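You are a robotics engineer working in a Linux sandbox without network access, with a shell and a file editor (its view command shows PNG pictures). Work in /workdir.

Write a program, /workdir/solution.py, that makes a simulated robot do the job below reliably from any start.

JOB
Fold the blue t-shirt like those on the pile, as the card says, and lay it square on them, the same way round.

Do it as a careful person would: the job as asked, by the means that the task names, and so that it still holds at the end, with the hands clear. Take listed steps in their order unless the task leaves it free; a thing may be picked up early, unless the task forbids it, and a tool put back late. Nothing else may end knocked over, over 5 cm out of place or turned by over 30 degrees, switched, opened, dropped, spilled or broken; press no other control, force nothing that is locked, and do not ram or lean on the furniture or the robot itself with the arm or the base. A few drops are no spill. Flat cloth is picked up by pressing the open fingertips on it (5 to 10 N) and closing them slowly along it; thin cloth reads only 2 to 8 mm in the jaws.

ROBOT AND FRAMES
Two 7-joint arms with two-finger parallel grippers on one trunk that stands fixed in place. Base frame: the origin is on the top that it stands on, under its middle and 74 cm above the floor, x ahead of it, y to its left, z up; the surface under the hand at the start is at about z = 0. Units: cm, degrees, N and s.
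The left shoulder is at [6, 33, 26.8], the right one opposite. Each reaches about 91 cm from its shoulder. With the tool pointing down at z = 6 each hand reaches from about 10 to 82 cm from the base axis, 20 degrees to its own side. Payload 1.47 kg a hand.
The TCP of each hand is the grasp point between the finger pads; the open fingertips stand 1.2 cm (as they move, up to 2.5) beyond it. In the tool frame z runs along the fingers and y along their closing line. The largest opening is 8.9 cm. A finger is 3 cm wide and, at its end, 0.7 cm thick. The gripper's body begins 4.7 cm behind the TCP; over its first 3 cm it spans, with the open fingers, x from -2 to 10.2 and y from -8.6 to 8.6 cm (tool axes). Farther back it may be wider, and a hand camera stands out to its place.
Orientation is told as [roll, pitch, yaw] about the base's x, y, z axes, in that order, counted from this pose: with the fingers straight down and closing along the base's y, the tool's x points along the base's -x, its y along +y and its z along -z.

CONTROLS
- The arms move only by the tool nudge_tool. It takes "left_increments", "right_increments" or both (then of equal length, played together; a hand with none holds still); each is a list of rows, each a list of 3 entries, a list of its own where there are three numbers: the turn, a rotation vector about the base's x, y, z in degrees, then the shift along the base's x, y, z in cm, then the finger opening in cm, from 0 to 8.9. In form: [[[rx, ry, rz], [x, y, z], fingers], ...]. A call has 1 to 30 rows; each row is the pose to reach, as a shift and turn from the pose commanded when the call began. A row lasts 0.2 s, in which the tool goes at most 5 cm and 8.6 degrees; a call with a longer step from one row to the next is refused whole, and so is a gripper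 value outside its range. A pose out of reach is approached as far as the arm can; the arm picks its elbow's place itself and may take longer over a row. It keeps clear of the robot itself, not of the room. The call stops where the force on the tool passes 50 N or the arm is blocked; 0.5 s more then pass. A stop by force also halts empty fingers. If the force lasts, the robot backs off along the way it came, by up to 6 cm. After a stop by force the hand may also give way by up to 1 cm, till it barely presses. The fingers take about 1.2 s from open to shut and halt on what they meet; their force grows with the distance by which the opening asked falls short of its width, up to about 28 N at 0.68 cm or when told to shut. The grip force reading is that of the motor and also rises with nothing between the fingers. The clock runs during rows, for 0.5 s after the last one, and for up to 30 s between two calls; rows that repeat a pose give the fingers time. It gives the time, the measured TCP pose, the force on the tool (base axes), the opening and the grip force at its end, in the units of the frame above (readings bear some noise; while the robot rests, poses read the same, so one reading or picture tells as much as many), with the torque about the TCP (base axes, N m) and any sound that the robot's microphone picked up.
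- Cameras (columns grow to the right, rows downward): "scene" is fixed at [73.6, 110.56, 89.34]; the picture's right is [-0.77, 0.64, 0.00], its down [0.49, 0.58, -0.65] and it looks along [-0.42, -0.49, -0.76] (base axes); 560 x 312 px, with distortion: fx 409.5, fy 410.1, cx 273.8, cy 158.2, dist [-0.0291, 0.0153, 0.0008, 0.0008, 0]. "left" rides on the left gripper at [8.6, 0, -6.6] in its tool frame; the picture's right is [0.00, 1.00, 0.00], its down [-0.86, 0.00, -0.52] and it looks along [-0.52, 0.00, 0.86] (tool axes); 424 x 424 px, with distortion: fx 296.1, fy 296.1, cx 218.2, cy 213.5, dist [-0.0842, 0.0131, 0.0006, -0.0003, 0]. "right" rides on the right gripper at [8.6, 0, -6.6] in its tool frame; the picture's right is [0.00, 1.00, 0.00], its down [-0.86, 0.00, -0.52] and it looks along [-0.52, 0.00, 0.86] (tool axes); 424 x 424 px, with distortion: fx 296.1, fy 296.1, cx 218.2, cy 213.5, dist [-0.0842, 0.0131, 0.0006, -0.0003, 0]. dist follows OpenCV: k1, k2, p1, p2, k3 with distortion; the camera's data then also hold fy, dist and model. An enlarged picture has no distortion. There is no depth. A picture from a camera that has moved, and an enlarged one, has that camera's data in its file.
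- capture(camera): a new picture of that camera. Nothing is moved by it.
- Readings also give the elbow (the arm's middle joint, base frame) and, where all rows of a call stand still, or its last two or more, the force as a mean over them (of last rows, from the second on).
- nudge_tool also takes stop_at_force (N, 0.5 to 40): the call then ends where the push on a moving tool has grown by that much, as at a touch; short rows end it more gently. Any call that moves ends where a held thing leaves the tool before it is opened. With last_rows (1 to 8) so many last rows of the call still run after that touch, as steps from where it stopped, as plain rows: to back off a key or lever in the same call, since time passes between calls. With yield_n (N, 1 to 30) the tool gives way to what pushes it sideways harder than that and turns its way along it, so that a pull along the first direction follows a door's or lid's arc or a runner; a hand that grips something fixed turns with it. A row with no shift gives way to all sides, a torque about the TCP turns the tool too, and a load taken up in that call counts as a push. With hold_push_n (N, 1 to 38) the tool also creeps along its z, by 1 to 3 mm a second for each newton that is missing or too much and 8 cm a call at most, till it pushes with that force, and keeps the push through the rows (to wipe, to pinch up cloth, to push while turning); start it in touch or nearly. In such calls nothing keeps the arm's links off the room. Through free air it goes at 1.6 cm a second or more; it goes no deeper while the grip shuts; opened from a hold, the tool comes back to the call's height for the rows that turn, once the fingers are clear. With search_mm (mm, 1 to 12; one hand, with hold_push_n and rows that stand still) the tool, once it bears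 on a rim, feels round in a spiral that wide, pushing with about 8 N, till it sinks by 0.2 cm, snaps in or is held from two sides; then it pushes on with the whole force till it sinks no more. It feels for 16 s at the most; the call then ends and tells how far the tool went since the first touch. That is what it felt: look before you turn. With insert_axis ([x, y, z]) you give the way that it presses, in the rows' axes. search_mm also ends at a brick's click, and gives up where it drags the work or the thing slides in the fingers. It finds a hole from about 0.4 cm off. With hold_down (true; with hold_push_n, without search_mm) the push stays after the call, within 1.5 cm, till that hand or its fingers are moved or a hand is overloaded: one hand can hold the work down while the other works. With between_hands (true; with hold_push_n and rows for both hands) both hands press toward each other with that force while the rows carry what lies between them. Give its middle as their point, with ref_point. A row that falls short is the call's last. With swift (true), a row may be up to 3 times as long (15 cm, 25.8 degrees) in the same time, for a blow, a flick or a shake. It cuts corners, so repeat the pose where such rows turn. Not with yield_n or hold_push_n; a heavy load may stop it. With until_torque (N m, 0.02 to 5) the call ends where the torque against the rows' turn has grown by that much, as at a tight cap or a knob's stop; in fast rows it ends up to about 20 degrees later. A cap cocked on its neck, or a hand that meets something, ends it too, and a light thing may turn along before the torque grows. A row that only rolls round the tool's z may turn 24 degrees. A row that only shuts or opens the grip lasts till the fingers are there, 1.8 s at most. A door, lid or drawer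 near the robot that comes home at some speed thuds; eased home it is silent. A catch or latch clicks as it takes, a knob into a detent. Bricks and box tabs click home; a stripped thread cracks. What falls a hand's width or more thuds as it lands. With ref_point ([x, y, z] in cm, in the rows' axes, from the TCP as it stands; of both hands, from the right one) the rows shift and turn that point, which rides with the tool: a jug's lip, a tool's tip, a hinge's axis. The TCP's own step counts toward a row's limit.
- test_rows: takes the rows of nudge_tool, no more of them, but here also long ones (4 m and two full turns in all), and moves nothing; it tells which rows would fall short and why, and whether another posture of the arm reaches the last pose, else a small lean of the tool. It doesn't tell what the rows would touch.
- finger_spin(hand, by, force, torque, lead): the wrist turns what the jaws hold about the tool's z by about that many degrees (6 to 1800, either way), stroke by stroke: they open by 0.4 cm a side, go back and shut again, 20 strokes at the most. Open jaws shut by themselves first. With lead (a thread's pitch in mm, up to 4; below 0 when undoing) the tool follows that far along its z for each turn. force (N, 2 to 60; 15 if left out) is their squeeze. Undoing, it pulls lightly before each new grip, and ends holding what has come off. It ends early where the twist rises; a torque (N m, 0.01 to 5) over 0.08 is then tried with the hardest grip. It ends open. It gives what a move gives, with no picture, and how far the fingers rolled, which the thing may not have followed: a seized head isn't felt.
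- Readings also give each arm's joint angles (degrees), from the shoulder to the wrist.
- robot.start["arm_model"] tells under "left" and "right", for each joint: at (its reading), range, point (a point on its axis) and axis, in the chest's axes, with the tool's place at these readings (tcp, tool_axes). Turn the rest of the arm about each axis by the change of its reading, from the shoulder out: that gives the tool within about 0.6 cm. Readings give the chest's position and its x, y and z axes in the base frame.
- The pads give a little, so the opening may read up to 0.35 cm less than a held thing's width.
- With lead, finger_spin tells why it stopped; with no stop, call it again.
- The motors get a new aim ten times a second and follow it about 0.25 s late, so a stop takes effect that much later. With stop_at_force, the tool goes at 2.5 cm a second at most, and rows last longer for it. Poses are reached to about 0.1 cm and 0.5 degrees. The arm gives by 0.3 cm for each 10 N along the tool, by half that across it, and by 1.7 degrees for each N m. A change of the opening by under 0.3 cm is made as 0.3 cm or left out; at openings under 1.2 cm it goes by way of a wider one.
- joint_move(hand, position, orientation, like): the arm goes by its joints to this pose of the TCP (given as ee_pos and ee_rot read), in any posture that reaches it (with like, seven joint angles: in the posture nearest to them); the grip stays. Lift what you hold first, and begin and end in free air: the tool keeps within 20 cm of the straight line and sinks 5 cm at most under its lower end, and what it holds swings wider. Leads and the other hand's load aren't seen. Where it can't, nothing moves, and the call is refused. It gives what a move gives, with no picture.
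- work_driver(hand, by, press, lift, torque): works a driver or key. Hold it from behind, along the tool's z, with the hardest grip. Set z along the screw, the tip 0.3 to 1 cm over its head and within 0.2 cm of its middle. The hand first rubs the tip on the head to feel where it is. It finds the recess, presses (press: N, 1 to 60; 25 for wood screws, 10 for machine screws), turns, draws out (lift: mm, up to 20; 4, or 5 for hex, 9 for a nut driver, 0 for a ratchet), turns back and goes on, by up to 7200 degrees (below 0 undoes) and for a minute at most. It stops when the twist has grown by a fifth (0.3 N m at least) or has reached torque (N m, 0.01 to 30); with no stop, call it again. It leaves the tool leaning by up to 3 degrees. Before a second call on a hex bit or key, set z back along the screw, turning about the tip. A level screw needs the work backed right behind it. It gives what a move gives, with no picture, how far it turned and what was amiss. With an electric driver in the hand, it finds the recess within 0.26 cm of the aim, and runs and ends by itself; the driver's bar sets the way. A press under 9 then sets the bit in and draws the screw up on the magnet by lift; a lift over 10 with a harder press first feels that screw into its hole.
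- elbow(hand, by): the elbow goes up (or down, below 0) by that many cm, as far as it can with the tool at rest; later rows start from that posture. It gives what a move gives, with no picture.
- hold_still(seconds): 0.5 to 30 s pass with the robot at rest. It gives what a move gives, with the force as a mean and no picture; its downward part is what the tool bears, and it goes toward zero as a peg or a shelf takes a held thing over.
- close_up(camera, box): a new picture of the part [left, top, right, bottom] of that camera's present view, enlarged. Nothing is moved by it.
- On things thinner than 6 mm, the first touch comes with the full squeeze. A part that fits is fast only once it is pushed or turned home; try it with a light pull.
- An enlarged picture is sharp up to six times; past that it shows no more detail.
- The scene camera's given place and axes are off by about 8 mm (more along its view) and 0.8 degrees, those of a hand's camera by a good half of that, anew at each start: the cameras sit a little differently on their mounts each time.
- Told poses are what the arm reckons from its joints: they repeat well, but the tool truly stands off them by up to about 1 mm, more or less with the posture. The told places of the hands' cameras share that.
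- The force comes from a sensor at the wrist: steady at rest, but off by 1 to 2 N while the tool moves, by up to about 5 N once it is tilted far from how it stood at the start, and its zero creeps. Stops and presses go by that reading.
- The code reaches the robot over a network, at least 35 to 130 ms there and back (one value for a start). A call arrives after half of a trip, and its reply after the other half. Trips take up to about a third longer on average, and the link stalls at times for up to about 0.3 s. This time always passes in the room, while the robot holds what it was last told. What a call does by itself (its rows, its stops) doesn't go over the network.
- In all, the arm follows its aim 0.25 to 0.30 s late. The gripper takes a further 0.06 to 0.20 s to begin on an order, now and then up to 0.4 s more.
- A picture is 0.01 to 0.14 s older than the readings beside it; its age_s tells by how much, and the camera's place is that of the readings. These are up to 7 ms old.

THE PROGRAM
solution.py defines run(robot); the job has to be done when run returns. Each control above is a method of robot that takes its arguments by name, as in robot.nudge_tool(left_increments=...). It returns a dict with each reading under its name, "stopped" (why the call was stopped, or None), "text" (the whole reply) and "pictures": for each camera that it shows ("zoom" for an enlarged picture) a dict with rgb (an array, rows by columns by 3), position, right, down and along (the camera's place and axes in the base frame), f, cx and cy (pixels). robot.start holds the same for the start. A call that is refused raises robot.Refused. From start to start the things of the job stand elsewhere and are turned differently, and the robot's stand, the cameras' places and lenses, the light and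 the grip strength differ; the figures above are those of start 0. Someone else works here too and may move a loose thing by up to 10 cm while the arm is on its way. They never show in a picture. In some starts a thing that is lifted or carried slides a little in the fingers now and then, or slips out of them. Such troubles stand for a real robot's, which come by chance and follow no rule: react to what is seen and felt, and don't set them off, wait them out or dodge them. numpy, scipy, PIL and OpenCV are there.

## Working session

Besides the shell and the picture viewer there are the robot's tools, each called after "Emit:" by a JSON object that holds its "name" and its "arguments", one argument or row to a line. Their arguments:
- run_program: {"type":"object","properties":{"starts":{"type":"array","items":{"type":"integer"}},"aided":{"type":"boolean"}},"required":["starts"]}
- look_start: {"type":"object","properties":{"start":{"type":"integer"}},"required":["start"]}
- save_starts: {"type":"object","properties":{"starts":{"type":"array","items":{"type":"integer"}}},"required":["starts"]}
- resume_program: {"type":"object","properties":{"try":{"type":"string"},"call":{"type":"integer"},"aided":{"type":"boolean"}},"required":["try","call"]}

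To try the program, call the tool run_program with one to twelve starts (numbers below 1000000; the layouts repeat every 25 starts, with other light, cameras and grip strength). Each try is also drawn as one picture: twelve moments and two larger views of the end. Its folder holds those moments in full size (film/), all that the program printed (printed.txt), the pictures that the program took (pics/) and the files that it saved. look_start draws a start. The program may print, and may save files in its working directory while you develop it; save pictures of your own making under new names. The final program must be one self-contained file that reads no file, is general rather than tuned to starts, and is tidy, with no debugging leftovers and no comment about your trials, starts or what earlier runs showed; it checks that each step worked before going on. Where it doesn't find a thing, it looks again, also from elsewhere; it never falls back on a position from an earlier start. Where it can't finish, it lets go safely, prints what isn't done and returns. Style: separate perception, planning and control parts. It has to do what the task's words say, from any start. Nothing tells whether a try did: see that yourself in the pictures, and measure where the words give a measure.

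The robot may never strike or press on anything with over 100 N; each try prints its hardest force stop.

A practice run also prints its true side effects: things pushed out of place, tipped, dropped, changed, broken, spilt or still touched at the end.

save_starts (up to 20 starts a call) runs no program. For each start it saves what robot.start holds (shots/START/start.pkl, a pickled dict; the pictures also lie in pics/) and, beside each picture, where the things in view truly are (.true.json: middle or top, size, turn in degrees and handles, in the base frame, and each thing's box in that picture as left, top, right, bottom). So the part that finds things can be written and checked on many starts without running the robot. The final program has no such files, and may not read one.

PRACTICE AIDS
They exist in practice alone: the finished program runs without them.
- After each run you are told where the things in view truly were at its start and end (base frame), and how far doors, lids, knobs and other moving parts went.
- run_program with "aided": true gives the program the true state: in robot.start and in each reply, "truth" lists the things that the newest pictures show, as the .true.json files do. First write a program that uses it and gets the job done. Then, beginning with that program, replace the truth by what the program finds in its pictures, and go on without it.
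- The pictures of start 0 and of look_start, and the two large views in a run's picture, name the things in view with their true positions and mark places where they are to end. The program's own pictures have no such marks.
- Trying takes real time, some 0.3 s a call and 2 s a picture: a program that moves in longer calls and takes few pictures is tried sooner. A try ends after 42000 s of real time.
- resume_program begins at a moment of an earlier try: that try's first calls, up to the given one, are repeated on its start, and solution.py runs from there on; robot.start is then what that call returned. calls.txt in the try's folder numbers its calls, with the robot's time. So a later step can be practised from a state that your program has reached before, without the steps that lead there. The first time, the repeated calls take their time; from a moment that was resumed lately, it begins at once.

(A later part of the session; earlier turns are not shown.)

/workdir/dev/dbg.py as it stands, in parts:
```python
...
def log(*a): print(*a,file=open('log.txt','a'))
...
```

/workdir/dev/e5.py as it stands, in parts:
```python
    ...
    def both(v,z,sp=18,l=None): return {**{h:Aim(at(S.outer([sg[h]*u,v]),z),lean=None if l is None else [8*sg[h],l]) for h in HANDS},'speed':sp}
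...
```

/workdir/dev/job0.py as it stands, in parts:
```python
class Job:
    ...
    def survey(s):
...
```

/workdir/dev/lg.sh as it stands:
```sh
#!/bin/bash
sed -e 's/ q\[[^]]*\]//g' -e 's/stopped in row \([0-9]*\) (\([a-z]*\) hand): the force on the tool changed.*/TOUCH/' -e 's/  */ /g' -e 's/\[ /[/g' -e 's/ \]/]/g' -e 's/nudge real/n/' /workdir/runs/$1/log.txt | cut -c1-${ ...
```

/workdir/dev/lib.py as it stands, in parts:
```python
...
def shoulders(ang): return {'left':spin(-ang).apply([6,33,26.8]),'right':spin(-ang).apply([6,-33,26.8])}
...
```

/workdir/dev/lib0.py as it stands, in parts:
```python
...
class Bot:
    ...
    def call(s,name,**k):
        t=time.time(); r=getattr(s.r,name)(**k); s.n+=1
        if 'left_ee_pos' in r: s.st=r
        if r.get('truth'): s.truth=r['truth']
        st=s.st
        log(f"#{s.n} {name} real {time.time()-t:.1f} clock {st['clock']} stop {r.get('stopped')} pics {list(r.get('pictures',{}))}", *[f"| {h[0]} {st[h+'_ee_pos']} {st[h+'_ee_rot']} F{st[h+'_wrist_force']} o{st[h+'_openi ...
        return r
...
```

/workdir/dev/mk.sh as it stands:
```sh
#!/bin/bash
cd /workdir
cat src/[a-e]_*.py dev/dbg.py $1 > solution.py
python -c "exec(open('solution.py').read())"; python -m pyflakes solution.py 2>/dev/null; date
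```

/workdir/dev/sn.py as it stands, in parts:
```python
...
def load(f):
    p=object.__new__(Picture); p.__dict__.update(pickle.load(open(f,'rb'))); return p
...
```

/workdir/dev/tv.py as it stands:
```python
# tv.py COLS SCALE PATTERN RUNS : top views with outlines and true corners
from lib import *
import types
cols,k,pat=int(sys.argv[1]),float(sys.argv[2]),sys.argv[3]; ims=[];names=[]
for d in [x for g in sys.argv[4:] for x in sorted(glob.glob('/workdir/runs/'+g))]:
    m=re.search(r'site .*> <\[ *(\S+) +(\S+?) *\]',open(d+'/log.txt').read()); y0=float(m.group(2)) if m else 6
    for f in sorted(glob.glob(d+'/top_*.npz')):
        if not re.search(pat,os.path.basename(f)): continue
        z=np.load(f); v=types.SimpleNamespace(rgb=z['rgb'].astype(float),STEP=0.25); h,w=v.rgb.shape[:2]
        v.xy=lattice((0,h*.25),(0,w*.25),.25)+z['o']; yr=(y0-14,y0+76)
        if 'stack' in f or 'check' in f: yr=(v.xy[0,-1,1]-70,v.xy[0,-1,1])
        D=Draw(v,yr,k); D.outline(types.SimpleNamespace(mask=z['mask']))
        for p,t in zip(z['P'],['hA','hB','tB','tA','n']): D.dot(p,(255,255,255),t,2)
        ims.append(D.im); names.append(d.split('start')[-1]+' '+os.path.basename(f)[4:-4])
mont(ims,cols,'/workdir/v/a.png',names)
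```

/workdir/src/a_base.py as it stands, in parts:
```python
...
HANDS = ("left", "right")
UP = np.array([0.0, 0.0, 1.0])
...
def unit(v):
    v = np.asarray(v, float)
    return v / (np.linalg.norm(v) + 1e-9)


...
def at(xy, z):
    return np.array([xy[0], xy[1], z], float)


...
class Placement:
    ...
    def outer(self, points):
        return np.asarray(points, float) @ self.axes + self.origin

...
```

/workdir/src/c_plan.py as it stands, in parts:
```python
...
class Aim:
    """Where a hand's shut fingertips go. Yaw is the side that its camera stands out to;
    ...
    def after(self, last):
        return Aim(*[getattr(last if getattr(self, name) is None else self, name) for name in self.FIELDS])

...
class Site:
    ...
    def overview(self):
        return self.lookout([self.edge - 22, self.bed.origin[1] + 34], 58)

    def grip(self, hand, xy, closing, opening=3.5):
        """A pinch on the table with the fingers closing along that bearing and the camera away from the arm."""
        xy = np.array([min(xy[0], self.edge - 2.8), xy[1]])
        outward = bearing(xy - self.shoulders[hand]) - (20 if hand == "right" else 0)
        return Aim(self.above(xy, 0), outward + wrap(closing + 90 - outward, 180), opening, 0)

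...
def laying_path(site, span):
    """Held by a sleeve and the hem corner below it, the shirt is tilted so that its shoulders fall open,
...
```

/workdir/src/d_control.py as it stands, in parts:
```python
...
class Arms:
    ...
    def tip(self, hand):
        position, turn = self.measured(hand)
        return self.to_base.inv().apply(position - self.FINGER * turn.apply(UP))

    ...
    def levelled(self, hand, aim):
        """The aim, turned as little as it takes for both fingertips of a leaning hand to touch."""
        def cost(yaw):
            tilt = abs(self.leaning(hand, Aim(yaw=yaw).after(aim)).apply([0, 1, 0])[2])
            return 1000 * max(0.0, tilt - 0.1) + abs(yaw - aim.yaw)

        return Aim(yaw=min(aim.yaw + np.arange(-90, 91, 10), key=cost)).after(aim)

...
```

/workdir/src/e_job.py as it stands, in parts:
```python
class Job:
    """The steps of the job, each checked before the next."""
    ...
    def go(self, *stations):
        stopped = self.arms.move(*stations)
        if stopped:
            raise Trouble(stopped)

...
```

View /workdir/v/a.png

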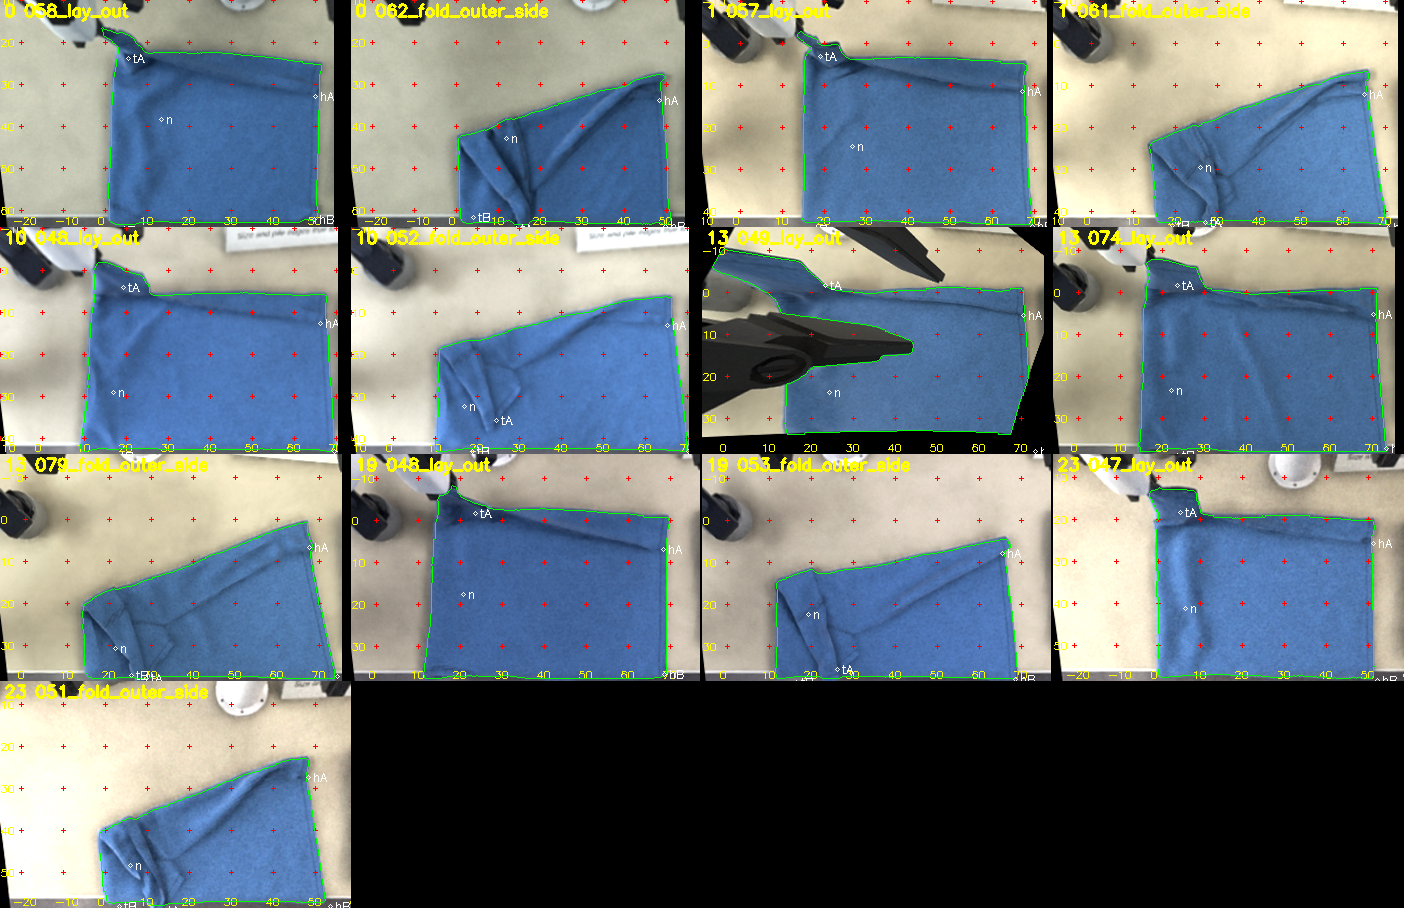

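```bash
cd /workdir; ls runs; for r in 008_start19 009_start19 010_start19; do echo "== $r"; ls runs/$r | tr '\n' ' '; done; cat dev/e3.py dev/e4.py dev/e5.py
```

```text
003_start1
004_start1
005_start0
005_start10
005_start11
005_start19
005_start23
005_start3
005_start4
005_start5
006_start0
006_start11
006_start15
006_start19
006_start23
006_start4
007_start0
007_start10
007_start13
007_start15
007_start18
007_start19
007_start22
007_start23
007_start3
007_start31
007_start36
007_start8
008_start0
008_start10
008_start13
008_start19
008_start23
008_start6
009_start0
010_start19
011_start19
012_start19
013_start101
013_start110
013_start113
013_start119
013_start122
013_start123
014_start0
014_start10
014_start12
014_start15
014_start6
014_start8
015_start10
015_start12
015_start15
016_start0
016_start1
016_start10
016_start11
016_start13
016_start15
016_start19
016_start2
016_start21
016_start23
016_start3
016_start6
017_start0
017_start1
017_start10
017_start13
017_start19
017_start23
== 008_start19
calls.txt ck_018_diag.pkl ck_028_diaglaid.pkl ck_043_side.pkl film.png log.txt printed.txt snap00_ref.pkl snap01_refz.pkl snap02_refz.pkl snap03_tail.pkl snap04_diag.pkl snap05_diagz.pkl snap06_diagz.pkl snap07_hold.pkl snap08_side.pkl snap09_sidez.pkl snap10_sidez.pkl solution.py == 009_start19
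== 010_start19
calls.txt film.png log.txt printed.txt snap00_hold.pkl snap01_hold.pkl snap02_flap1.pkl snap03_flap1z.pkl snap04_flap1z.pkl snap05_pre.pkl snap06_prez.pkl snap07_prez.pkl snap08_flap2.pkl snap09_flap2z.pkl snap10_flap2z.pkl snap11_up.pkl snap12_pack.pkl snap13_packz.pkl snap14_packz.pkl snap15_drag1.pkl snap16_drag1z.pkl snap17_drag1z.pkl snap18_drag2.pkl snap19_drag2z.pkl snap20_drag2z.pkl solution.py def run(robot):
    b=Bot(robot); T=b.shirt()
    sid={33.4:0,31.3:11,31.5:15,34.0:23,36.5:19,40.9:4}[T['centre'][0]]
    ang,we={0:(0,61),11:(0,52),15:(0,51),23:(0,58),19:(-45,35),4:(-45,41)}[sid]
    W=np.array([np.cos(np.radians(ang)),np.sin(np.radians(ang)),0]); U=np.array([-W[1],W[0],0]); Z=np.array([0,0,1.])
    P=lambda u,w,z:u*U+w*W+z*Z
    (pl,pr),a=heapmap(T,[(42.4,16.8),(22.5,5.2)])
    b.jmove('right',[38,-15,30],rpy(0,0,200))
    b.jmove('left',[40,30,30],rpy(0,0,170))
    yl=180+ang; yr=180+ang+20
    b.move({'left':([*pl,16],rpy(0,0,yl),4),'right':([*pr,16],rpy(0,0,yr),4)},{'left':([*pl,4],None,4),'right':([*pr,4],None,4)},{'left':([*pl,2.8],None,4),'right':([*pr,2.8],None,4),'n':2})
    b.move({'left':(None,None,0),'right':(None,None,0),'n':1 if sid in(0,11,19) else 3})
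    uc=0 if ang==0 else 34
    if sid in(0,11): uc=8
    b.move({'left':([*pl,25],None,0),'right':([*pr,25],None,0)},{'left':(P(uc+29,30,52),rpy(0,10,yl),0),'right':(P(uc-29,30,52),rpy(0,0,yr),0)})
    b.cap('scene'); note(b,'lift')
    wo=we+8
    b.move({'left':(P(uc+29,wo,42),rpy(0,40 if ang else 20,180+ang*0.4),0),'right':(P(uc-29,wo,42),rpy(0,20 if not ang else 0,yr),0)},{'left':(P(uc+29,wo,10),None,0),'right':(P(uc-29,wo,10),None,0)})
    b.cap('scene'); note(b,'out')
    b.move({'left':(P(uc+42,wo,10),None,0),'right':(P(uc-42,wo,10),None,0),'step':1},stop_at_force=2.5)
    b.cap('scene'); b.cap('left'); b.cap('right'); note(b,'taut')
    l,r=b.pos('left')-U*.5,b.pos('right')+U*.5
    b.move({'left':(l+Z*35,None,0),'right':(r+Z*35,None,0)})
    b.cap('scene'); note(b,'up')
    w1=26 if not ang else 12
    b.move({'left':(l,None,0),'right':(r,None,0)},{'left':(l+W*(w1-wo)-Z*3,rpy(0,0,yl),0),'right':(r+W*(w1-wo)-Z*3,rpy(0,0,yr),0)})
    b.cap('scene'); note(b,'laid')
    b.move({'left':(None,None,6),'right':(None,None,6)})
    b.move({'left':(b.pos('left')+Z*15,None,8.9),'right':(b.pos('right')+Z*25,None,8.9)},{'left':(P(uc,we-28,58),rpy(0,31,180+ang),8.9)})
    b.cap('scene'); b.cap('left'); note(b,'end')
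def run(robot):
    j=Job(robot); a=j.arms; j.survey(); Xe,Y0,Yp=j.Xe,j.Y0,j.Yp
    P=j.top('ref')
    k=complex(*(P[3]-P[2])[:2])/(16+9.1j); k/=abs(k)
    first=(42.4+16.8j) if (a.angle<-20 and Yp<55) else (22.5+5.2j)
    z=(first-(27.2+8.9j))*k+complex(*P[2][:2]); tip=np.array([z.real,z.imag])
    for rnd in range(2):
        a.move({'left':Aim([Xe-24,Yp+18,42],75,8.9,15)})
        j.pinch({'right':(tip,90)})
        a.move({'right':Aim(at(tip,20))},{'right':Aim([Xe-20,Yp-10,80])},{'right':Aim([Xe-17,Yp-38,50]),'speed':18})
        snap('tail',a.picture('left')); P=truth(a,'tail'); a.picture('scene')
        held=np.argmax(P[:4,2]); i=np.argmax(P[:4,1]-3*P[:4,2]); log('held',held,'tail',i)
        t=P[i,:2]+1.5*unit(a.tip('right')[:2]-P[i,:2])
        j.pinch({'left':(t,75)})
        ckpt(j,'diag')
        span=74 if np.linalg.norm(P[held]-a.tip('right'))<5 else 54
        a.move({'left':Aim(at(t,20))},{'left':Aim([Xe-4,Y0-2+span,52],90),'right':Aim([Xe-4,Y0-2,52],90)})
        a.move({'left':Aim([Xe-4,Y0-2+span+12,52],90),'speed':2.5},stop_at_force=1.5)
        a.picture('scene'); a.picture('left'); truth(a,'taut')
        yl=a.tip('left')[1]-1
        a.move({'left':Aim([Xe-40,yl,24]),'right':Aim([max(Xe-40,8),Y0-2,24])},{'left':Aim([Xe-36,yl,7]),'right':Aim([max(Xe-36,14),Y0,4])})
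        j.release(HANDS)
        P=j.top('diag')
        if i>1: return
        opp=int(np.argmax(P[2:4,0]))+2
        log('next',opp)
        tip=P[opp,:2]+[-1.5,0]
        if i==0: break
    ckpt(j,'diaglaid')
    t=P[i,:2]+[0.5,-1.5]
    j.pinch({'left':(t,90),'right':(tip,90)})
    a.move({'left':Aim(at(t,25)),'right':Aim(at(tip,35))},{'left':Aim([Xe-15,Y0+45,60]),'right':Aim([Xe-5,Y0-5,73])},{'left':Aim([Xe+5,Y0+42,60]),'right':Aim([Xe+12,Y0-9,73])})
    a.picture('scene'); truth(a,'hang')
    a.move({'left':Aim([Xe+7,Y0+61,35]),'right':Aim([Xe+7,Y0+9,47])},{'left':Aim([Xe-40,Y0+61,20]),'right':Aim([Xe-40,Y0+9,32])})
    a.picture('scene'); snap('hold',a.picture('left')); truth(a,'drag')
    a.move({'left':Aim([Xe-40,Y0+61,12]),'right':Aim([Xe-40,Y0+9,22])},{'left':Aim([Xe-32,Y0+61,6]),'right':Aim([Xe-20,Y0+9,3])})
    j.release(HANDS)
    P=j.top('side'); ckpt(j,'side')
def pinch2(j,spots,force=5):
    a=j.arms
    a.move({h:Aim(at(p,14),y,o,l) for h,(p,y,o,l) in spots.items()},{h:Aim(at(v[0],j.floor(v[0])+2.2)) for h,v in spots.items()})
    for h,v in spots.items():
        a.move({h:Aim(at(v[0],-0.3)),'speed':2.5},stop_at_force=force)
    a.move({h:Aim(a.aims[h].tip-0.12*UP) for h in spots},{h:Aim(opening=0) for h in spots})
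def frame(P,hem):
    d=P[hem,:2]-P[4,:2]
    ang=bearing(d)+np.degrees(np.arcsin(22.5/np.linalg.norm(d)))
    return Placement(P[4,:2]-1.2*heading(ang),ang-90)
def run(robot):
    j=Job(robot); a=j.arms
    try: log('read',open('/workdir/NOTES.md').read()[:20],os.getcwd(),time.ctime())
    except Exception as e: log('noread',e,os.getcwd(),time.ctime())
    zero=robot.start['left_ee_pos'][2]>15
    if zero: a.set_frame(0.29); j.Xe=62.26; j.pile=Placement([40.4,70.4],-5.4); j.Y0=-12.1; F1=17
    else: a.set_frame(-45.27); j.Xe=35.53; j.pile=Placement([10.6,85.3],1.0); j.Y0=6; F1=-3
    Xe,Y0=j.Xe,j.Y0
    for h in HANDS: a.aims[h]=Aim(a.tip(h),90,0,0)
    yr=Y0+13; yh=yr if zero else 26
    if not zero: a.move({'left':Aim(a.tip('left')+20*UP),'right':Aim(a.tip('right')+30*UP)})
    a.move({'left':Aim([Xe-12,yh+44,56]),'right':Aim([Xe-8,yh,74])},{'left':Aim([Xe+8,yh+44,52]),'right':Aim([Xe+10,yh-2,70])},{'left':Aim([Xe+7,yr+51,26]),'right':Aim([Xe+7,yr,37])})
    a.move({'left':Aim([Xe+7,yr+56,25]),'speed':2.5},stop_at_force=1.0)
    a.picture('scene'); truth(a,'hang'); yl=a.tip('left')[1]-0.7
    a.move({'left':Aim([Xe+3,yl,9]),'right':Aim([Xe+3,yr,21])},{'left':Aim([F1-2,yl,8]),'right':Aim([F1-3,yr,21]),'speed':15})
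    a.picture('scene'); snap('hold',a.picture('left')); snap('hold',a.picture('right')); P=truth(a,'drag')
    S=frame(P,1); log('frame',S.origin,S.angle)
    a.move({'left':Aim(at(S.outer([-12,63]),6)),'right':Aim(at(S.outer([-10,13]),15))},{'left':Aim(at(S.outer([-7,63]),2)),'right':Aim(at(S.outer([6,13]),2.5)),'speed':15})
    j.release(HANDS)
    P=j.top('flap1'); S=frame(P,1); log('frame',S.origin,S.angle)
    if P[2,2]<-1 or P[2,0]>Xe:
        p=S.outer([30,14]); p[0]=Xe-2
        pinch2(j,{'right':(p,0,5,0)})
        a.move({'right':Aim(at(p,8))},{'right':Aim(at(p+[P[2,2]-5,0],5))}); j.release(['right'])
        P=j.top('pre')
    tb=P[2,:2]+1.5*unit(S.outer([20,13])-P[2,:2]); hb=P[1,:2]+[-1.3,-1.3]
    pinch2(j,{'right':(tb,90,3.5,0),'left':(hb,90,3.5,0)})
    a.move({'left':Aim(at(S.outer([19,63.7]),5)),'right':Aim(at(S.outer([28,13]),14))},
           {'left':Aim(at(S.outer([14,63.7]),6.5)),'right':Aim(at(S.outer([14,13]),19))},
           {'left':Aim(at(S.outer([9.5,63.7]),5)),'right':Aim(at(S.outer([1,13]),13))},
           {'left':Aim(at(S.outer([7,63.7]),2)),'right':Aim(at(S.outer([-5.5,13]),3))})
    a.picture('scene')
    j.release(HANDS)
    P=j.top('flap2')
    sg={'left':1,'right':-1} if zero else {'left':-1,'right':1}
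    u=9.5 if zero else 12
    pinch2(j,{h:(S.outer([sg[h]*u,6]),0,6,[8*sg[h],0]) for h in HANDS})
    def both(v,z,sp=18,l=None): return {**{h:Aim(at(S.outer([sg[h]*u,v]),z),lean=None if l is None else [8*sg[h],l]) for h in HANDS},'speed':sp}
    a.move(both(7,15),both(8,29)); a.picture('scene'); snap('up',a.picture('left'))
    a.move(both(24,22)); a.picture('scene')
    a.move(both(36,11),both(40,4,l=15)); a.picture('scene')
    a.move({h:Aim(opening=5) for h in HANDS},both(43,14))
    P=j.top('pack')
    # one-hand drags
    p=S.outer([13,27]); pinch2(j,{'left':(p,90,6,0)})
    a.move({'left':Aim(at(p+[1,0],2.5))},{'left':Aim(at(p+[11,0],2.5)),'speed':8}); a.picture('scene'); j.release(['left'])
    P=j.top('drag1')
    p=S.outer([23,36]); pinch2(j,{'left':(p,90,6,0)})
    a.move({'left':Aim(at(p,3))},{'left':Aim(at(p+[-3,16],6),120),'speed':10},{'left':Aim(at(p+[-12,34],6.5),150),'speed':10}); a.picture('scene'); j.release(['left'])
    P=j.top('drag2')ls: cannot access 'runs/009_start19': No such file or directory
```

View /workdir/runs/017_start19/film.png

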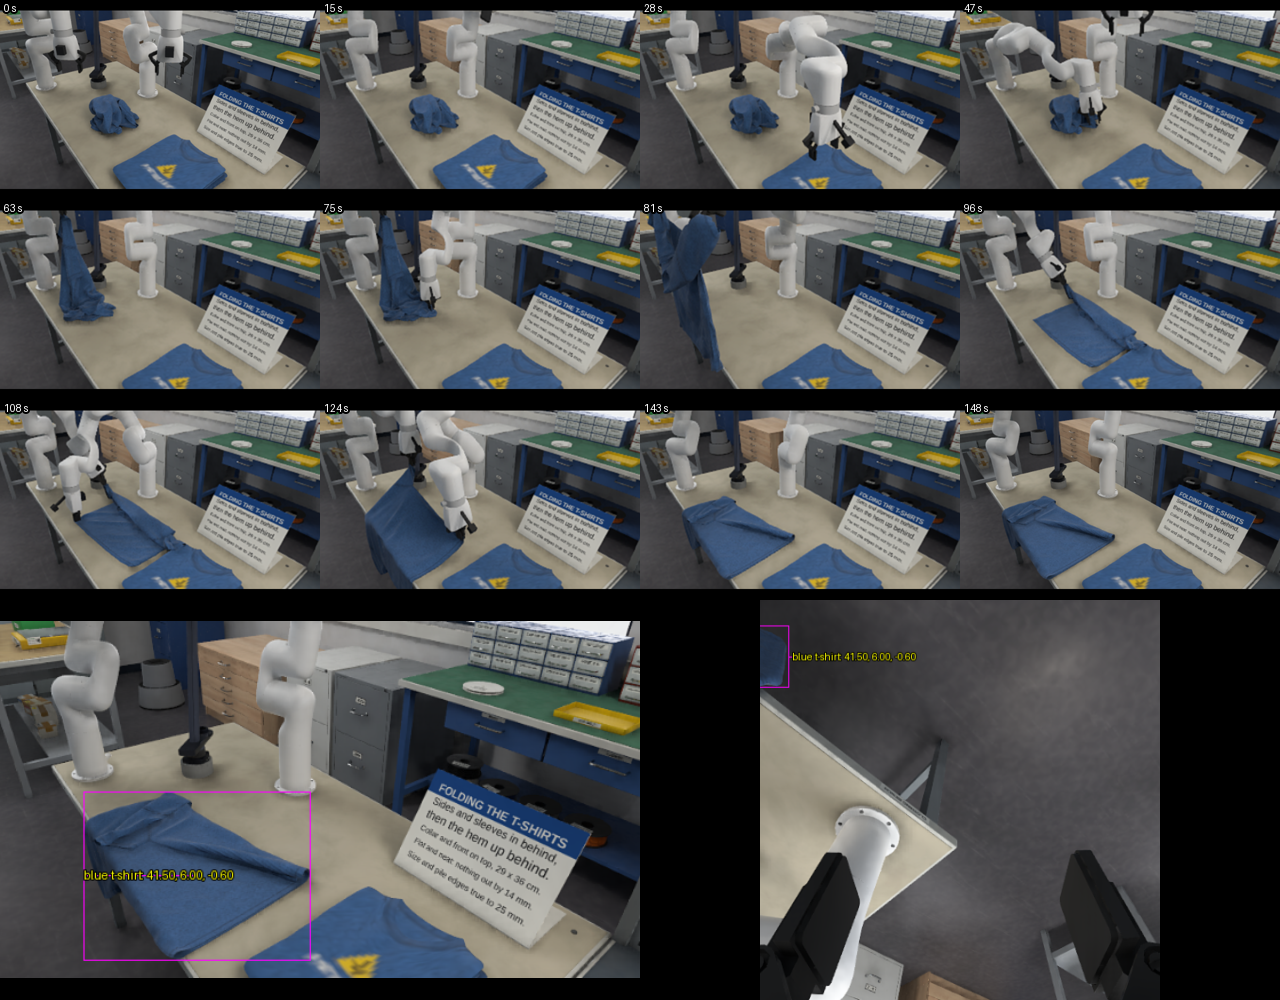

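```bash
cd /workdir && python dev/tv.py 4 1.05 'drape' '017_start*' && for s in 19 10 23 0 13 1; do dev/lg.sh 017_start$s 230 | grep -A6 ">> drape" | grep TRUTH; done
```

```text
#37 pic left TRUTH [28.1 28.2 0.2] [21.8 73.3 0.2] [1. 78.9 4.1] [2.3 16.8 7.1] [5.7 46.8 0.6] open 0.44 top 9.0 
#38 pic left TRUTH [38.8 23.6 0.3] [38.4 70.5 0.7] [9.8 80.9 4.] [7.3 13.2 8.1] [11.1 47.9 0.6] open 0.53 top 8.7 
#37 pic left TRUTH [48.5 6.8 1.4] [49.5 53. 0.6] [23.1 60.1 5.4] [22.5 -1.6 8.4] [25.6 31.7 1.3] open 0.47 top 9.1 
#39 pic left TRUTH [24.5 43.7 0.2] [29.7 68.4 4.1] [52.4 43.9 0.4] [27.7 -1.9 9.5] [37.6 9.6 0.2] open 0.42 top 10.5 
#48 pic left TRUTH [51.4 6.8 1.4] [53.9 52.2 0.2] [30.9 63.2 4.] [27.6 -1.9 9.6] [28.8 30.7 1.] open 0.48 top 10.6 
#38 pic left TRUTH [33.4 27.6 0.2] [33.5 74.7 0.5] [5.2 84.5 4.] [2. 17.2 7.9] [6.1 52.4 0.7] open 0.54 top 8.7 
#63 pic left TRUTH [29.3 36.4 0.8] [23.9 77.4 1.4] [2.4 80.2 4.] [2.4 17.3 7.7] [4.4 51.2 0.6] open 0.46 top 8.6 
#38 pic left TRUTH [-3.2 62.7 0.2] [11. 85.3 4.1] [34.4 62.9 0.4] [6.7 13.3 7.] [19.4 28.5 0.2] open 0.47 top 8.7 
#47 pic left TRUTH [34.6 24.1 0.2] [36.6 71.6 0.2] [10.6 82.5 4.2] [7. 13.7 7.2] [9.4 48.8 0.5] open 0.5 top 8.8 
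```

View /workdir/v/a.png

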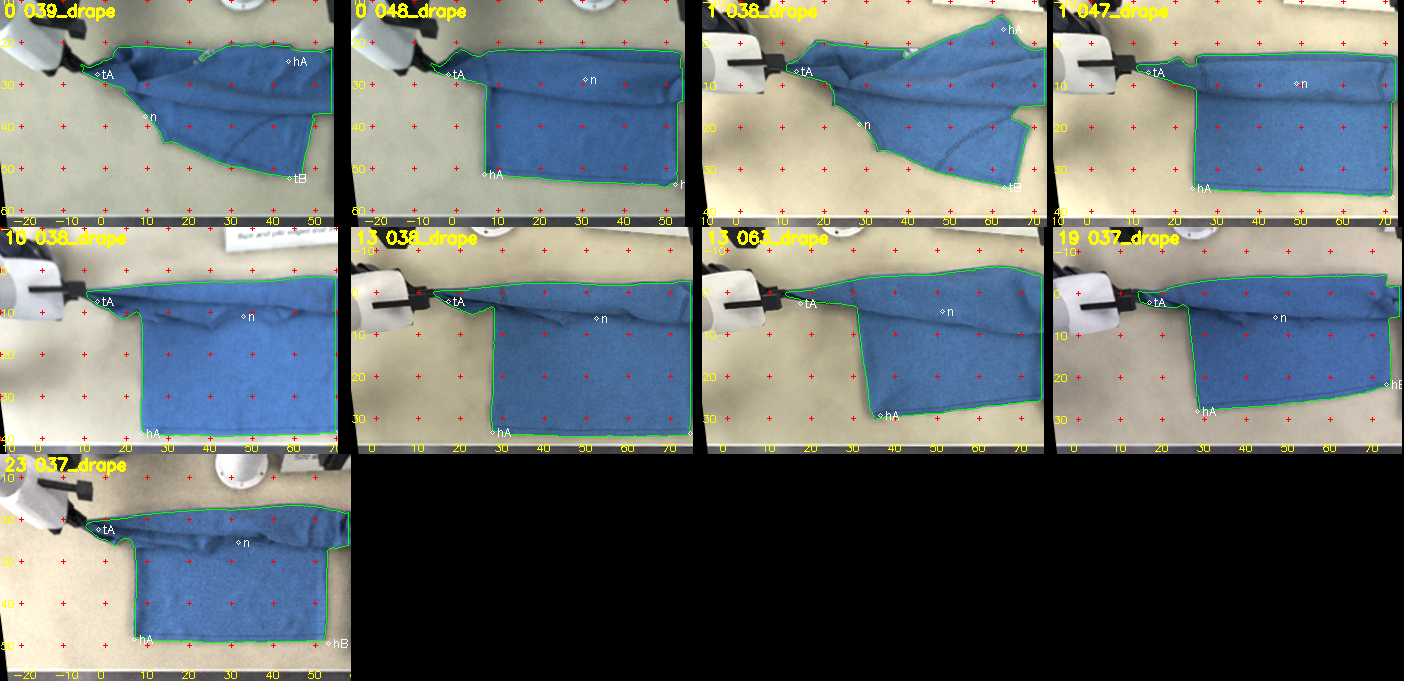

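```bash
cd /workdir && sed -n '/>> lay_out/,/>> take_tail/p' runs/017_start13/log.txt | cut -c1-330 | sed 's/  */ /g'| head -30; echo; sed -n '/>> take_end/,/>> fold_inner/p' runs/017_start19/log.txt | grep '^#' | grep -v pic | sed -e 's/  */ /g' -e 's/ F\[[^]]*\]//g' -e 's/nudge real//' | cut -c1-200
```

```text
>> lay_out (56.6)
#44 nudge real 170 t=123.2 | l [14. 70.1 8.1] F[ 0.7 -0.7 0. ] o0.4 q[32, 31, -42, 103, 17, 57, 27] | r [11.9 22.8 24. ] F[ 0.8 0.2 -0.4] o0.25 q[16, -8, 46, 116, 6, 69, 15] 
#45 nudge real 104 t=128.5 | l [ 4. 69.4 1.9] F[ 0.2 -0.2 0.5] o0.4 q[-62, 27, 47, 125, -32, 39, 51] | r [-1.4 22.8 18. ] F[0. 0. 0.3] o0.25 q[27, 15, 56, 109, -14, 63, 45] 
#46 nudge real 32 t=130.5 | l [ 7. 69.4 13.8] F[0.4 0.1 0.3] o2.48 q[-67, 16, 58, 116, -16, 55, 44] 
#47 nudge real 17 t=131.7 | l [ 8.6 63.2 23.7] F[ 0.4 -0.2 0.8] o4.08 q[-74, -14, 60, 118, 17, 67, 3] left hand out of reach, approached as far as the arm can: row 3 (row 3: the arm would meet the other arm; short by 1.3 cm and 2.0 degrees)
#48 REFUSED joint_move was refused: it found no way there; nothing moved
#49 pic left TRUTH [ 5.5 70.5 0.8] [37.7 73.3 -3.2] [ 39.8 21. -19.3] [-1.8 23.3 16.5] [23.7 24.3 0.2] open 0.64 top 18.9 PILE [12.4 91.1] 2.3
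 = fit_open_shirt (<[6.7 9.9] -9.1 > 8.6)
#50 nudge real 19 t=133.4 | l [ 8.5 63.3 23.8] F[0. 0. 0.8] o8.88 q[-74, -13, 60, 118, 16, 67, 3] left hand out of reach, approached as far as the arm can: row 1 (row 1: the arm would meet the other arm; short by 0.2 cm and 8.0 degrees)
>> take_by_side ()
>> take_tail ()
>> lay_out (56.0)
#69 nudge real 90 t=203.0 | l [14. 70. 8.2] F[ 0.6 -0.1 0. ] o0.45 q[-133, -43, 117, 102, 35, 64, 16] | r [11.7 22.8 24. ] F[ 0.8 0. -0.6] o0.25 q[15, -8, 47, 116, 6, 69, 15] 
#70 nudge real 67 t=208.3 | l [ 3.9 69.4 2. ] F[-0. 0.1 0.3] o0.45 q[-165, -21, 149, 126, 18, 35, 15] | r [-1.6 22.8 18. ] F[-0.1 0.1 -0.1] o0.25 q[26, 16, 58, 109, -15, 63, 46] 
#71 nudge real 18 t=210.2 | l [ 7. 69.3 13.8] F[ 0. -0.1 0.1] o2.52 q[-146, -12, 131, 117, 12, 54, 23] 
#72 nudge real 31 t=214.0 | l [14.5 42.2 58. ] F[-0.4 0.2 0.3] o8.85 q[-120, 18, 151, 71, -4, 106, -15] 
#73 REFUSED joint_move was refused: it found no way there; nothing moved
#74 pic left TRUTH [ 5.2 70.2 0.8] [37. 73.4 0. ] [ 38.7 23.5 -18.6] [-1.8 23.5 16.6] [23.1 22.1 0.2] open 0.65 top 18.9 
 = fit_open_shirt (<[31.1 12.9] -7.8 > 0.4)
 = open_out <[31.1 12.9] -7.8 >
>> fold_inner_sleeve (<[31.1 12.9] -7.8 >)
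#75 nudge real 36 t=218.2 | r [38.1 27. 2.5] F[ 0.2 -0.2 0.2] o0.25 q[-5, 21, 37, 127, -21, 37, 2] 
#76 nudge real 15 t=220.0 | r [41. 26.5 14.5] F[0.1 0. 0.4] o2.45 q[-13, 6, 42, 121, -5, 54, -12] 
>> fold_outer_side ()
#77 nudge real 3 t=223.9 | l [14.4 42.1 58. ] F[-0.1 0.3 0.5] o8.85 q[-120, 18, 152, 71, -4, 107, -15] | r [ 58.6 -14.8 35. ] F[ 0.4 -0.1 0.1] o8.88 q[-38, -31, 0, 121, 0, 89, -38] 
#78 joint real 3 t=228.7 | l [14.4 42. 58. ] F[-0.2 0.4 0.4] o8.85 q[28, -15, -9, 71, 5, 107, -23] 
#79 pic left TRUTH [ 6.5 67.5 0.6] [37.2 74.2 -1. ] [ 37. 25.2 -24.7] [37.7 28.8 1.5] [30.6 21.4 0.2] open 0.49 top 5.0 
 = fit_strip <[33.7 13.7] 17.8 >
!! fold_outer_side Trouble("the hem's outer corner does not lie open")
Traceback (most recent call last):

#21  2 t=40.8 | l [ 2.8 69.6 45.9] o8.88 q[-34, 10, 21, 62, -4, 108, -15] 
#22  63 t=46.8 | r [ 6.1 51.7 2.3] o3.89 q[53, 62, 16, 55, -17, 55, 54] 
#23  85 t=48.6 | r [ 6. 51.7 0.6] o3.91 q[53, 64, 16, 54, -17, 55, 53] stopped in row 6 (right hand): the force on the tool changed by as much as was asked; the commanded pose now l
#24  114 t=51.0 | r [ 6. 51.7 0.5] o0.37 q[53, 64, 16, 54, -17, 55, 53] 
#25  255 t=57.7 | r [17.4 35.6 70. ] o0.37 q[32, 0, 22, 56, 0, 73, 10] 
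#26  127 t=61.1 | r [19.4 15. 47.9] o0.37 q[31, -16, 19, 85, 5, 109, 7] 
#27  78 t=63.3 | l [14.4 42. 58. ] o8.88 q[-23, -17, 24, 71, 21, 110, -35] 
#29  152 t=67.2 | l [ 7.1 30.6 2.2] o3.96 q[-17, -33, 67, 166, 51, 40, 29] 
#30  106 t=69.5 | l [ 7.3 30.7 0.3] o4.0 q[-8, -17, 56, 168, 34, 25, 41] stopped in row 6 (left hand): the force on the tool changed by as much as was asked; the commanded pose now li
#31  335 t=75.5 | l [ 7.3 30.7 0.3] o0.64 q[-8, -16, 55, 168, 34, 25, 40] 
#32  303 t=81.4 | l [39.3 72.8 55.9] o0.64 q[-12, 25, 33, 54, -21, 52, 61] | r [39.4 21.1 56. ] o0.37 q[20, 0, 8, 55, 0, 114, -16] 
#33  145 t=84.5 | l [39.4 77.7 55.9] o0.64 q[-16, 29, 35, 54, -25, 43, 60] | r [39.4 16.3 56. ] o0.37 q[19, 0, 7, 53, 0, 123, -18] stopped in row 12 (right hand): the force on the tool changed by as m
#34  325 t=90.7 | l [ 2.4 75.9 6.1] o0.6 q[-44, 23, 25, 113, -14, 44, 33] | r [ 2.3 15.9 8. ] o0.37 q[62, -1, 28, 145, 124, -1, -77] 
#35  108 t=93.0 | l [ 2.4 75.8 17.9] o2.53 q[-45, 14, 26, 105, -7, 62, 29] 
#36  123 t=96.2 | l [14.3 42. 58. ] o8.88 q[-30, -18, 27, 70, 23, 111, -36] 
#38  93 t=100.5 | l [26.2 30. 2.3] o3.96 q[-78, -29, 120, 129, 39, 41, -31] 
#39  57 t=102.4 | l [26.3 30. 0.2] o3.96 q[-81, -32, 124, 129, 43, 39, -34] stopped in row 6 (left hand): the force on the tool changed by as much as was asked; the commanded pose now li
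#40  145 t=108.2 | l [26.3 30.1 0.2] o0.48 q[-81, -32, 124, 129, 43, 39, -33] 
#41  127 t=114.2 | l [39.2 66.9 55.7] o0.44 q[-128, -35, 100, 53, 53, 69, 36] | r [39.4 27. 56. ] o0.37 q[24, 4, 7, 54, 0, 105, -13] 
#42  63 t=117.4 | l [39.4 72.5 56. ] o0.44 q[-135, -38, 103, 51, 57, 62, 33] | r [39.4 21.6 56. ] o0.37 q[22, 2, 6, 53, 0, 114, -16] stopped in row 13 (right hand): the force on the tool changed by as
#43  151 t=124.4 | l [13.9 68.9 8.1] o0.44 q[-131, -41, 117, 105, 34, 62, 17] | r [11.6 22.8 24. ] o0.37 q[36, -5, 28, 116, 2, 69, 18] 
#44  102 t=128.9 | l [ 3.8 68.2 1.9] o0.44 q[-162, -20, 147, 128, 19, 35, 15] | r [-1.6 22.8 18.1] o0.37 q[45, 11, 36, 109, -7, 62, 40] 
#45  40 t=130.7 | l [ 6.9 68.1 13.7] o2.53 q[-145, -9, 131, 120, 9, 53, 26] 
#46  108 t=133.8 | l [14.4 42. 58.1] o8.88 q[-121, 18, 152, 71, -4, 107, -16] 
#47 REFUSED joint_move was refused: it found no way there; nothing moved
```

```bash
cd /workdir && python -c "
import pickle
d=pickle.load(open('shots/19/start.pkl','rb')); print(d['arm_model']['left']['range'], d['arm_model']['left']['axis'], d['arm_model']['left']['point'], d['arm_model']['left']['at'])"
cat > dev/g3.py <<'EOF'
def run(robot):
    j=Job(robot); a=j.arms; log(time.ctime())
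    def el(h,by=25):
        log('   elbow before',h,a.to_base.inv().apply(a.state[h+'_elbow']))
        r=a.call('elbow',hand=h,by=by); log('   elbow after',h,a.to_base.inv().apply(a.state[h+'_elbow']),r['text'][:150].replace('\n',' / '))
    try:
        j.survey(); s=j.site; Z=13*UP
        right=np.array([s.edge-34,s.bed.origin[1]+8])
        j.go(both(s.overview(),Aim(at(right,8)+Z,90,0,35*unit(s.shoulders['right']-right))))
        g=a.levelled('left',s.grip('left',[s.edge-8,s.bed.origin[1]+21],90))
        j.go({'left':Aim(g.tip+Z).after(g)})
        el('left')
        m=np.array([s.edge+3,s.bed.origin[1]+39])
        j.go(both(Aim(at(m+[0,25],56),90,0,0),Aim(at(m-[0,25],56),90,0,0)))
        el('left'); el('right')
        for st in laying_path(s,49.5):
            st={k:(Aim(v.tip+Z*(v.tip[0]<s.edge)).after(v) if k in HANDS else v) for k,v in st.items()}
            j.go(st)
        el('left'); el('right')
        j.go(both(Aim(at(s.bed.outer([-8.5,61]),15)),Aim(at(s.bed.outer([-14,15]),18))))
        el('left'); el('right')
        j.go({'left':s.overview()})
        el('left')
    except Exception: log(traceback.format_exc()[-600:])
    log('END',time.ctime())
EOF
dev/mk.sh dev/g3.py
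```

```text
[[-175.0, 175.0], [-116.0, 118.0], [-175.0, 175.0], [-3.0, 181.0], [-175.0, 175.0], [-95.0, 178.0], [-175.0, 175.0]] [[0.0, 0.0, -1.0], [-0.8797, 0.4755, 0.0], [0.164, 0.3035, -0.9386], [-0.485, 0.8534, 0.1912], [-0.8176, -0.5201, 0.2472], [-0.5366, 0.8438, 0.0004], [0.0, -0.0004, 1.0]] [[6.0, 33.0, 0.0], [6.0, 33.0, 0.0], [1.19, 24.11, 27.5], [5.7, 26.33, 29.01], [36.11, 43.86, 27.91], [36.11, 43.86, 27.91], [42.52, 47.95, 18.21]] [-61.61, -20.18, 33.65, 121.6, 11.35, 75.68, 147.55]
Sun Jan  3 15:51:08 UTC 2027
```

Emit:
{"name": "run_program", "arguments": {
  "starts": [13,1,23],
  "aided": true
}}

```text
start 13: the program ran to its end; ended at 33 s after 15 calls; force stops 0; side effects: none; picture: runs/018_start13/film.png
truly, at the start (base frame, cm): blue t-shirt middle [23.1, 12.2, 4.3], its own corners (two of the hem, then the upper outer ends) [[26.0, 9.7, 0.2], [25.2, 4.4, 0.2], [14.4, 12.1, 0.1], [27.7, 24.9, 0.1]], the middle of its top edge [23.7, 12.4, 0.9], 13% lying open; folding card middle [32.1, 62.2, 10.7], turned 40.0 degrees; folded blue t-shirt middle [55.2, 37.7, 2.9], turned 51.0 degrees; folded blue t-shirt middle [54.0, 38.9, 0.9], turned 48.0 degrees
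truly, at the end (base frame, cm): blue t-shirt middle [23.1, 12.2, 4.3], its own corners (two of the hem, then the upper outer ends) [[26.0, 9.7, 0.2], [25.2, 4.4, 0.2], [14.4, 12.1, 0.1], [27.7, 24.9, 0.1]], the middle of its top edge [23.7, 12.4, 0.9], 13% lying open

start 1: the program ran to its end; ended at 32 s after 15 calls; force stops 0; side effects: none; picture: runs/018_start1/film.png
truly, at the start (base frame, cm): blue t-shirt middle [35.7, 6.8, 4.3], its own corners (two of the hem, then the upper outer ends) [[37.7, 3.7, 0.3], [35.7, -1.3, 0.2], [27.2, 8.9, 0.1], [43.2, 18.0, 0.1]], the middle of its top edge [36.2, 6.9, 0.9], 14% lying open; folded blue t-shirt middle [58.9, 29.1, 2.9], turned 49.0 degrees; folded blue t-shirt middle [57.9, 30.5, 0.9], turned 47.0 degrees; folding card middle [33.6, 55.8, 10.7], turned 41.0 degrees
truly, at the end (base frame, cm): blue t-shirt middle [35.7, 6.8, 4.3], its own corners (two of the hem, then the upper outer ends) [[37.7, 3.7, 0.3], [35.7, -1.3, 0.2], [27.2, 8.9, 0.1], [43.2, 18.0, 0.1]], the middle of its top edge [36.2, 6.9, 0.9], 14% lying open

start 23: the program ran to its end; ended at 34 s after 15 calls; force stops 0; side effects: none; picture: runs/018_start23/film.png
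truly, at the start (base frame, cm): blue t-shirt middle [34.0, 16.5, 4.3], its own corners (two of the hem, then the upper outer ends) [[37.5, 17.9, 0.3], [42.0, 15.0, 0.2], [30.4, 8.5, 0.1], [24.4, 26.0, 0.1]], the middle of its top edge [34.0, 17.0, 0.9], 13% lying open; folded blue t-shirt middle [34.7, 48.0, 2.9], turned 94.0 degrees; folded blue t-shirt middle [33.0, 48.3, 0.9], turned 92.0 degrees
truly, at the end (base frame, cm): blue t-shirt middle [34.0, 16.5, 4.3], its own corners (two of the hem, then the upper outer ends) [[37.5, 17.9, 0.3], [42.0, 15.0, 0.2], [30.4, 8.5, 0.1], [24.4, 26.0, 0.1]], the middle of its top edge [34.0, 17.0, 0.9], 13% lying open
```

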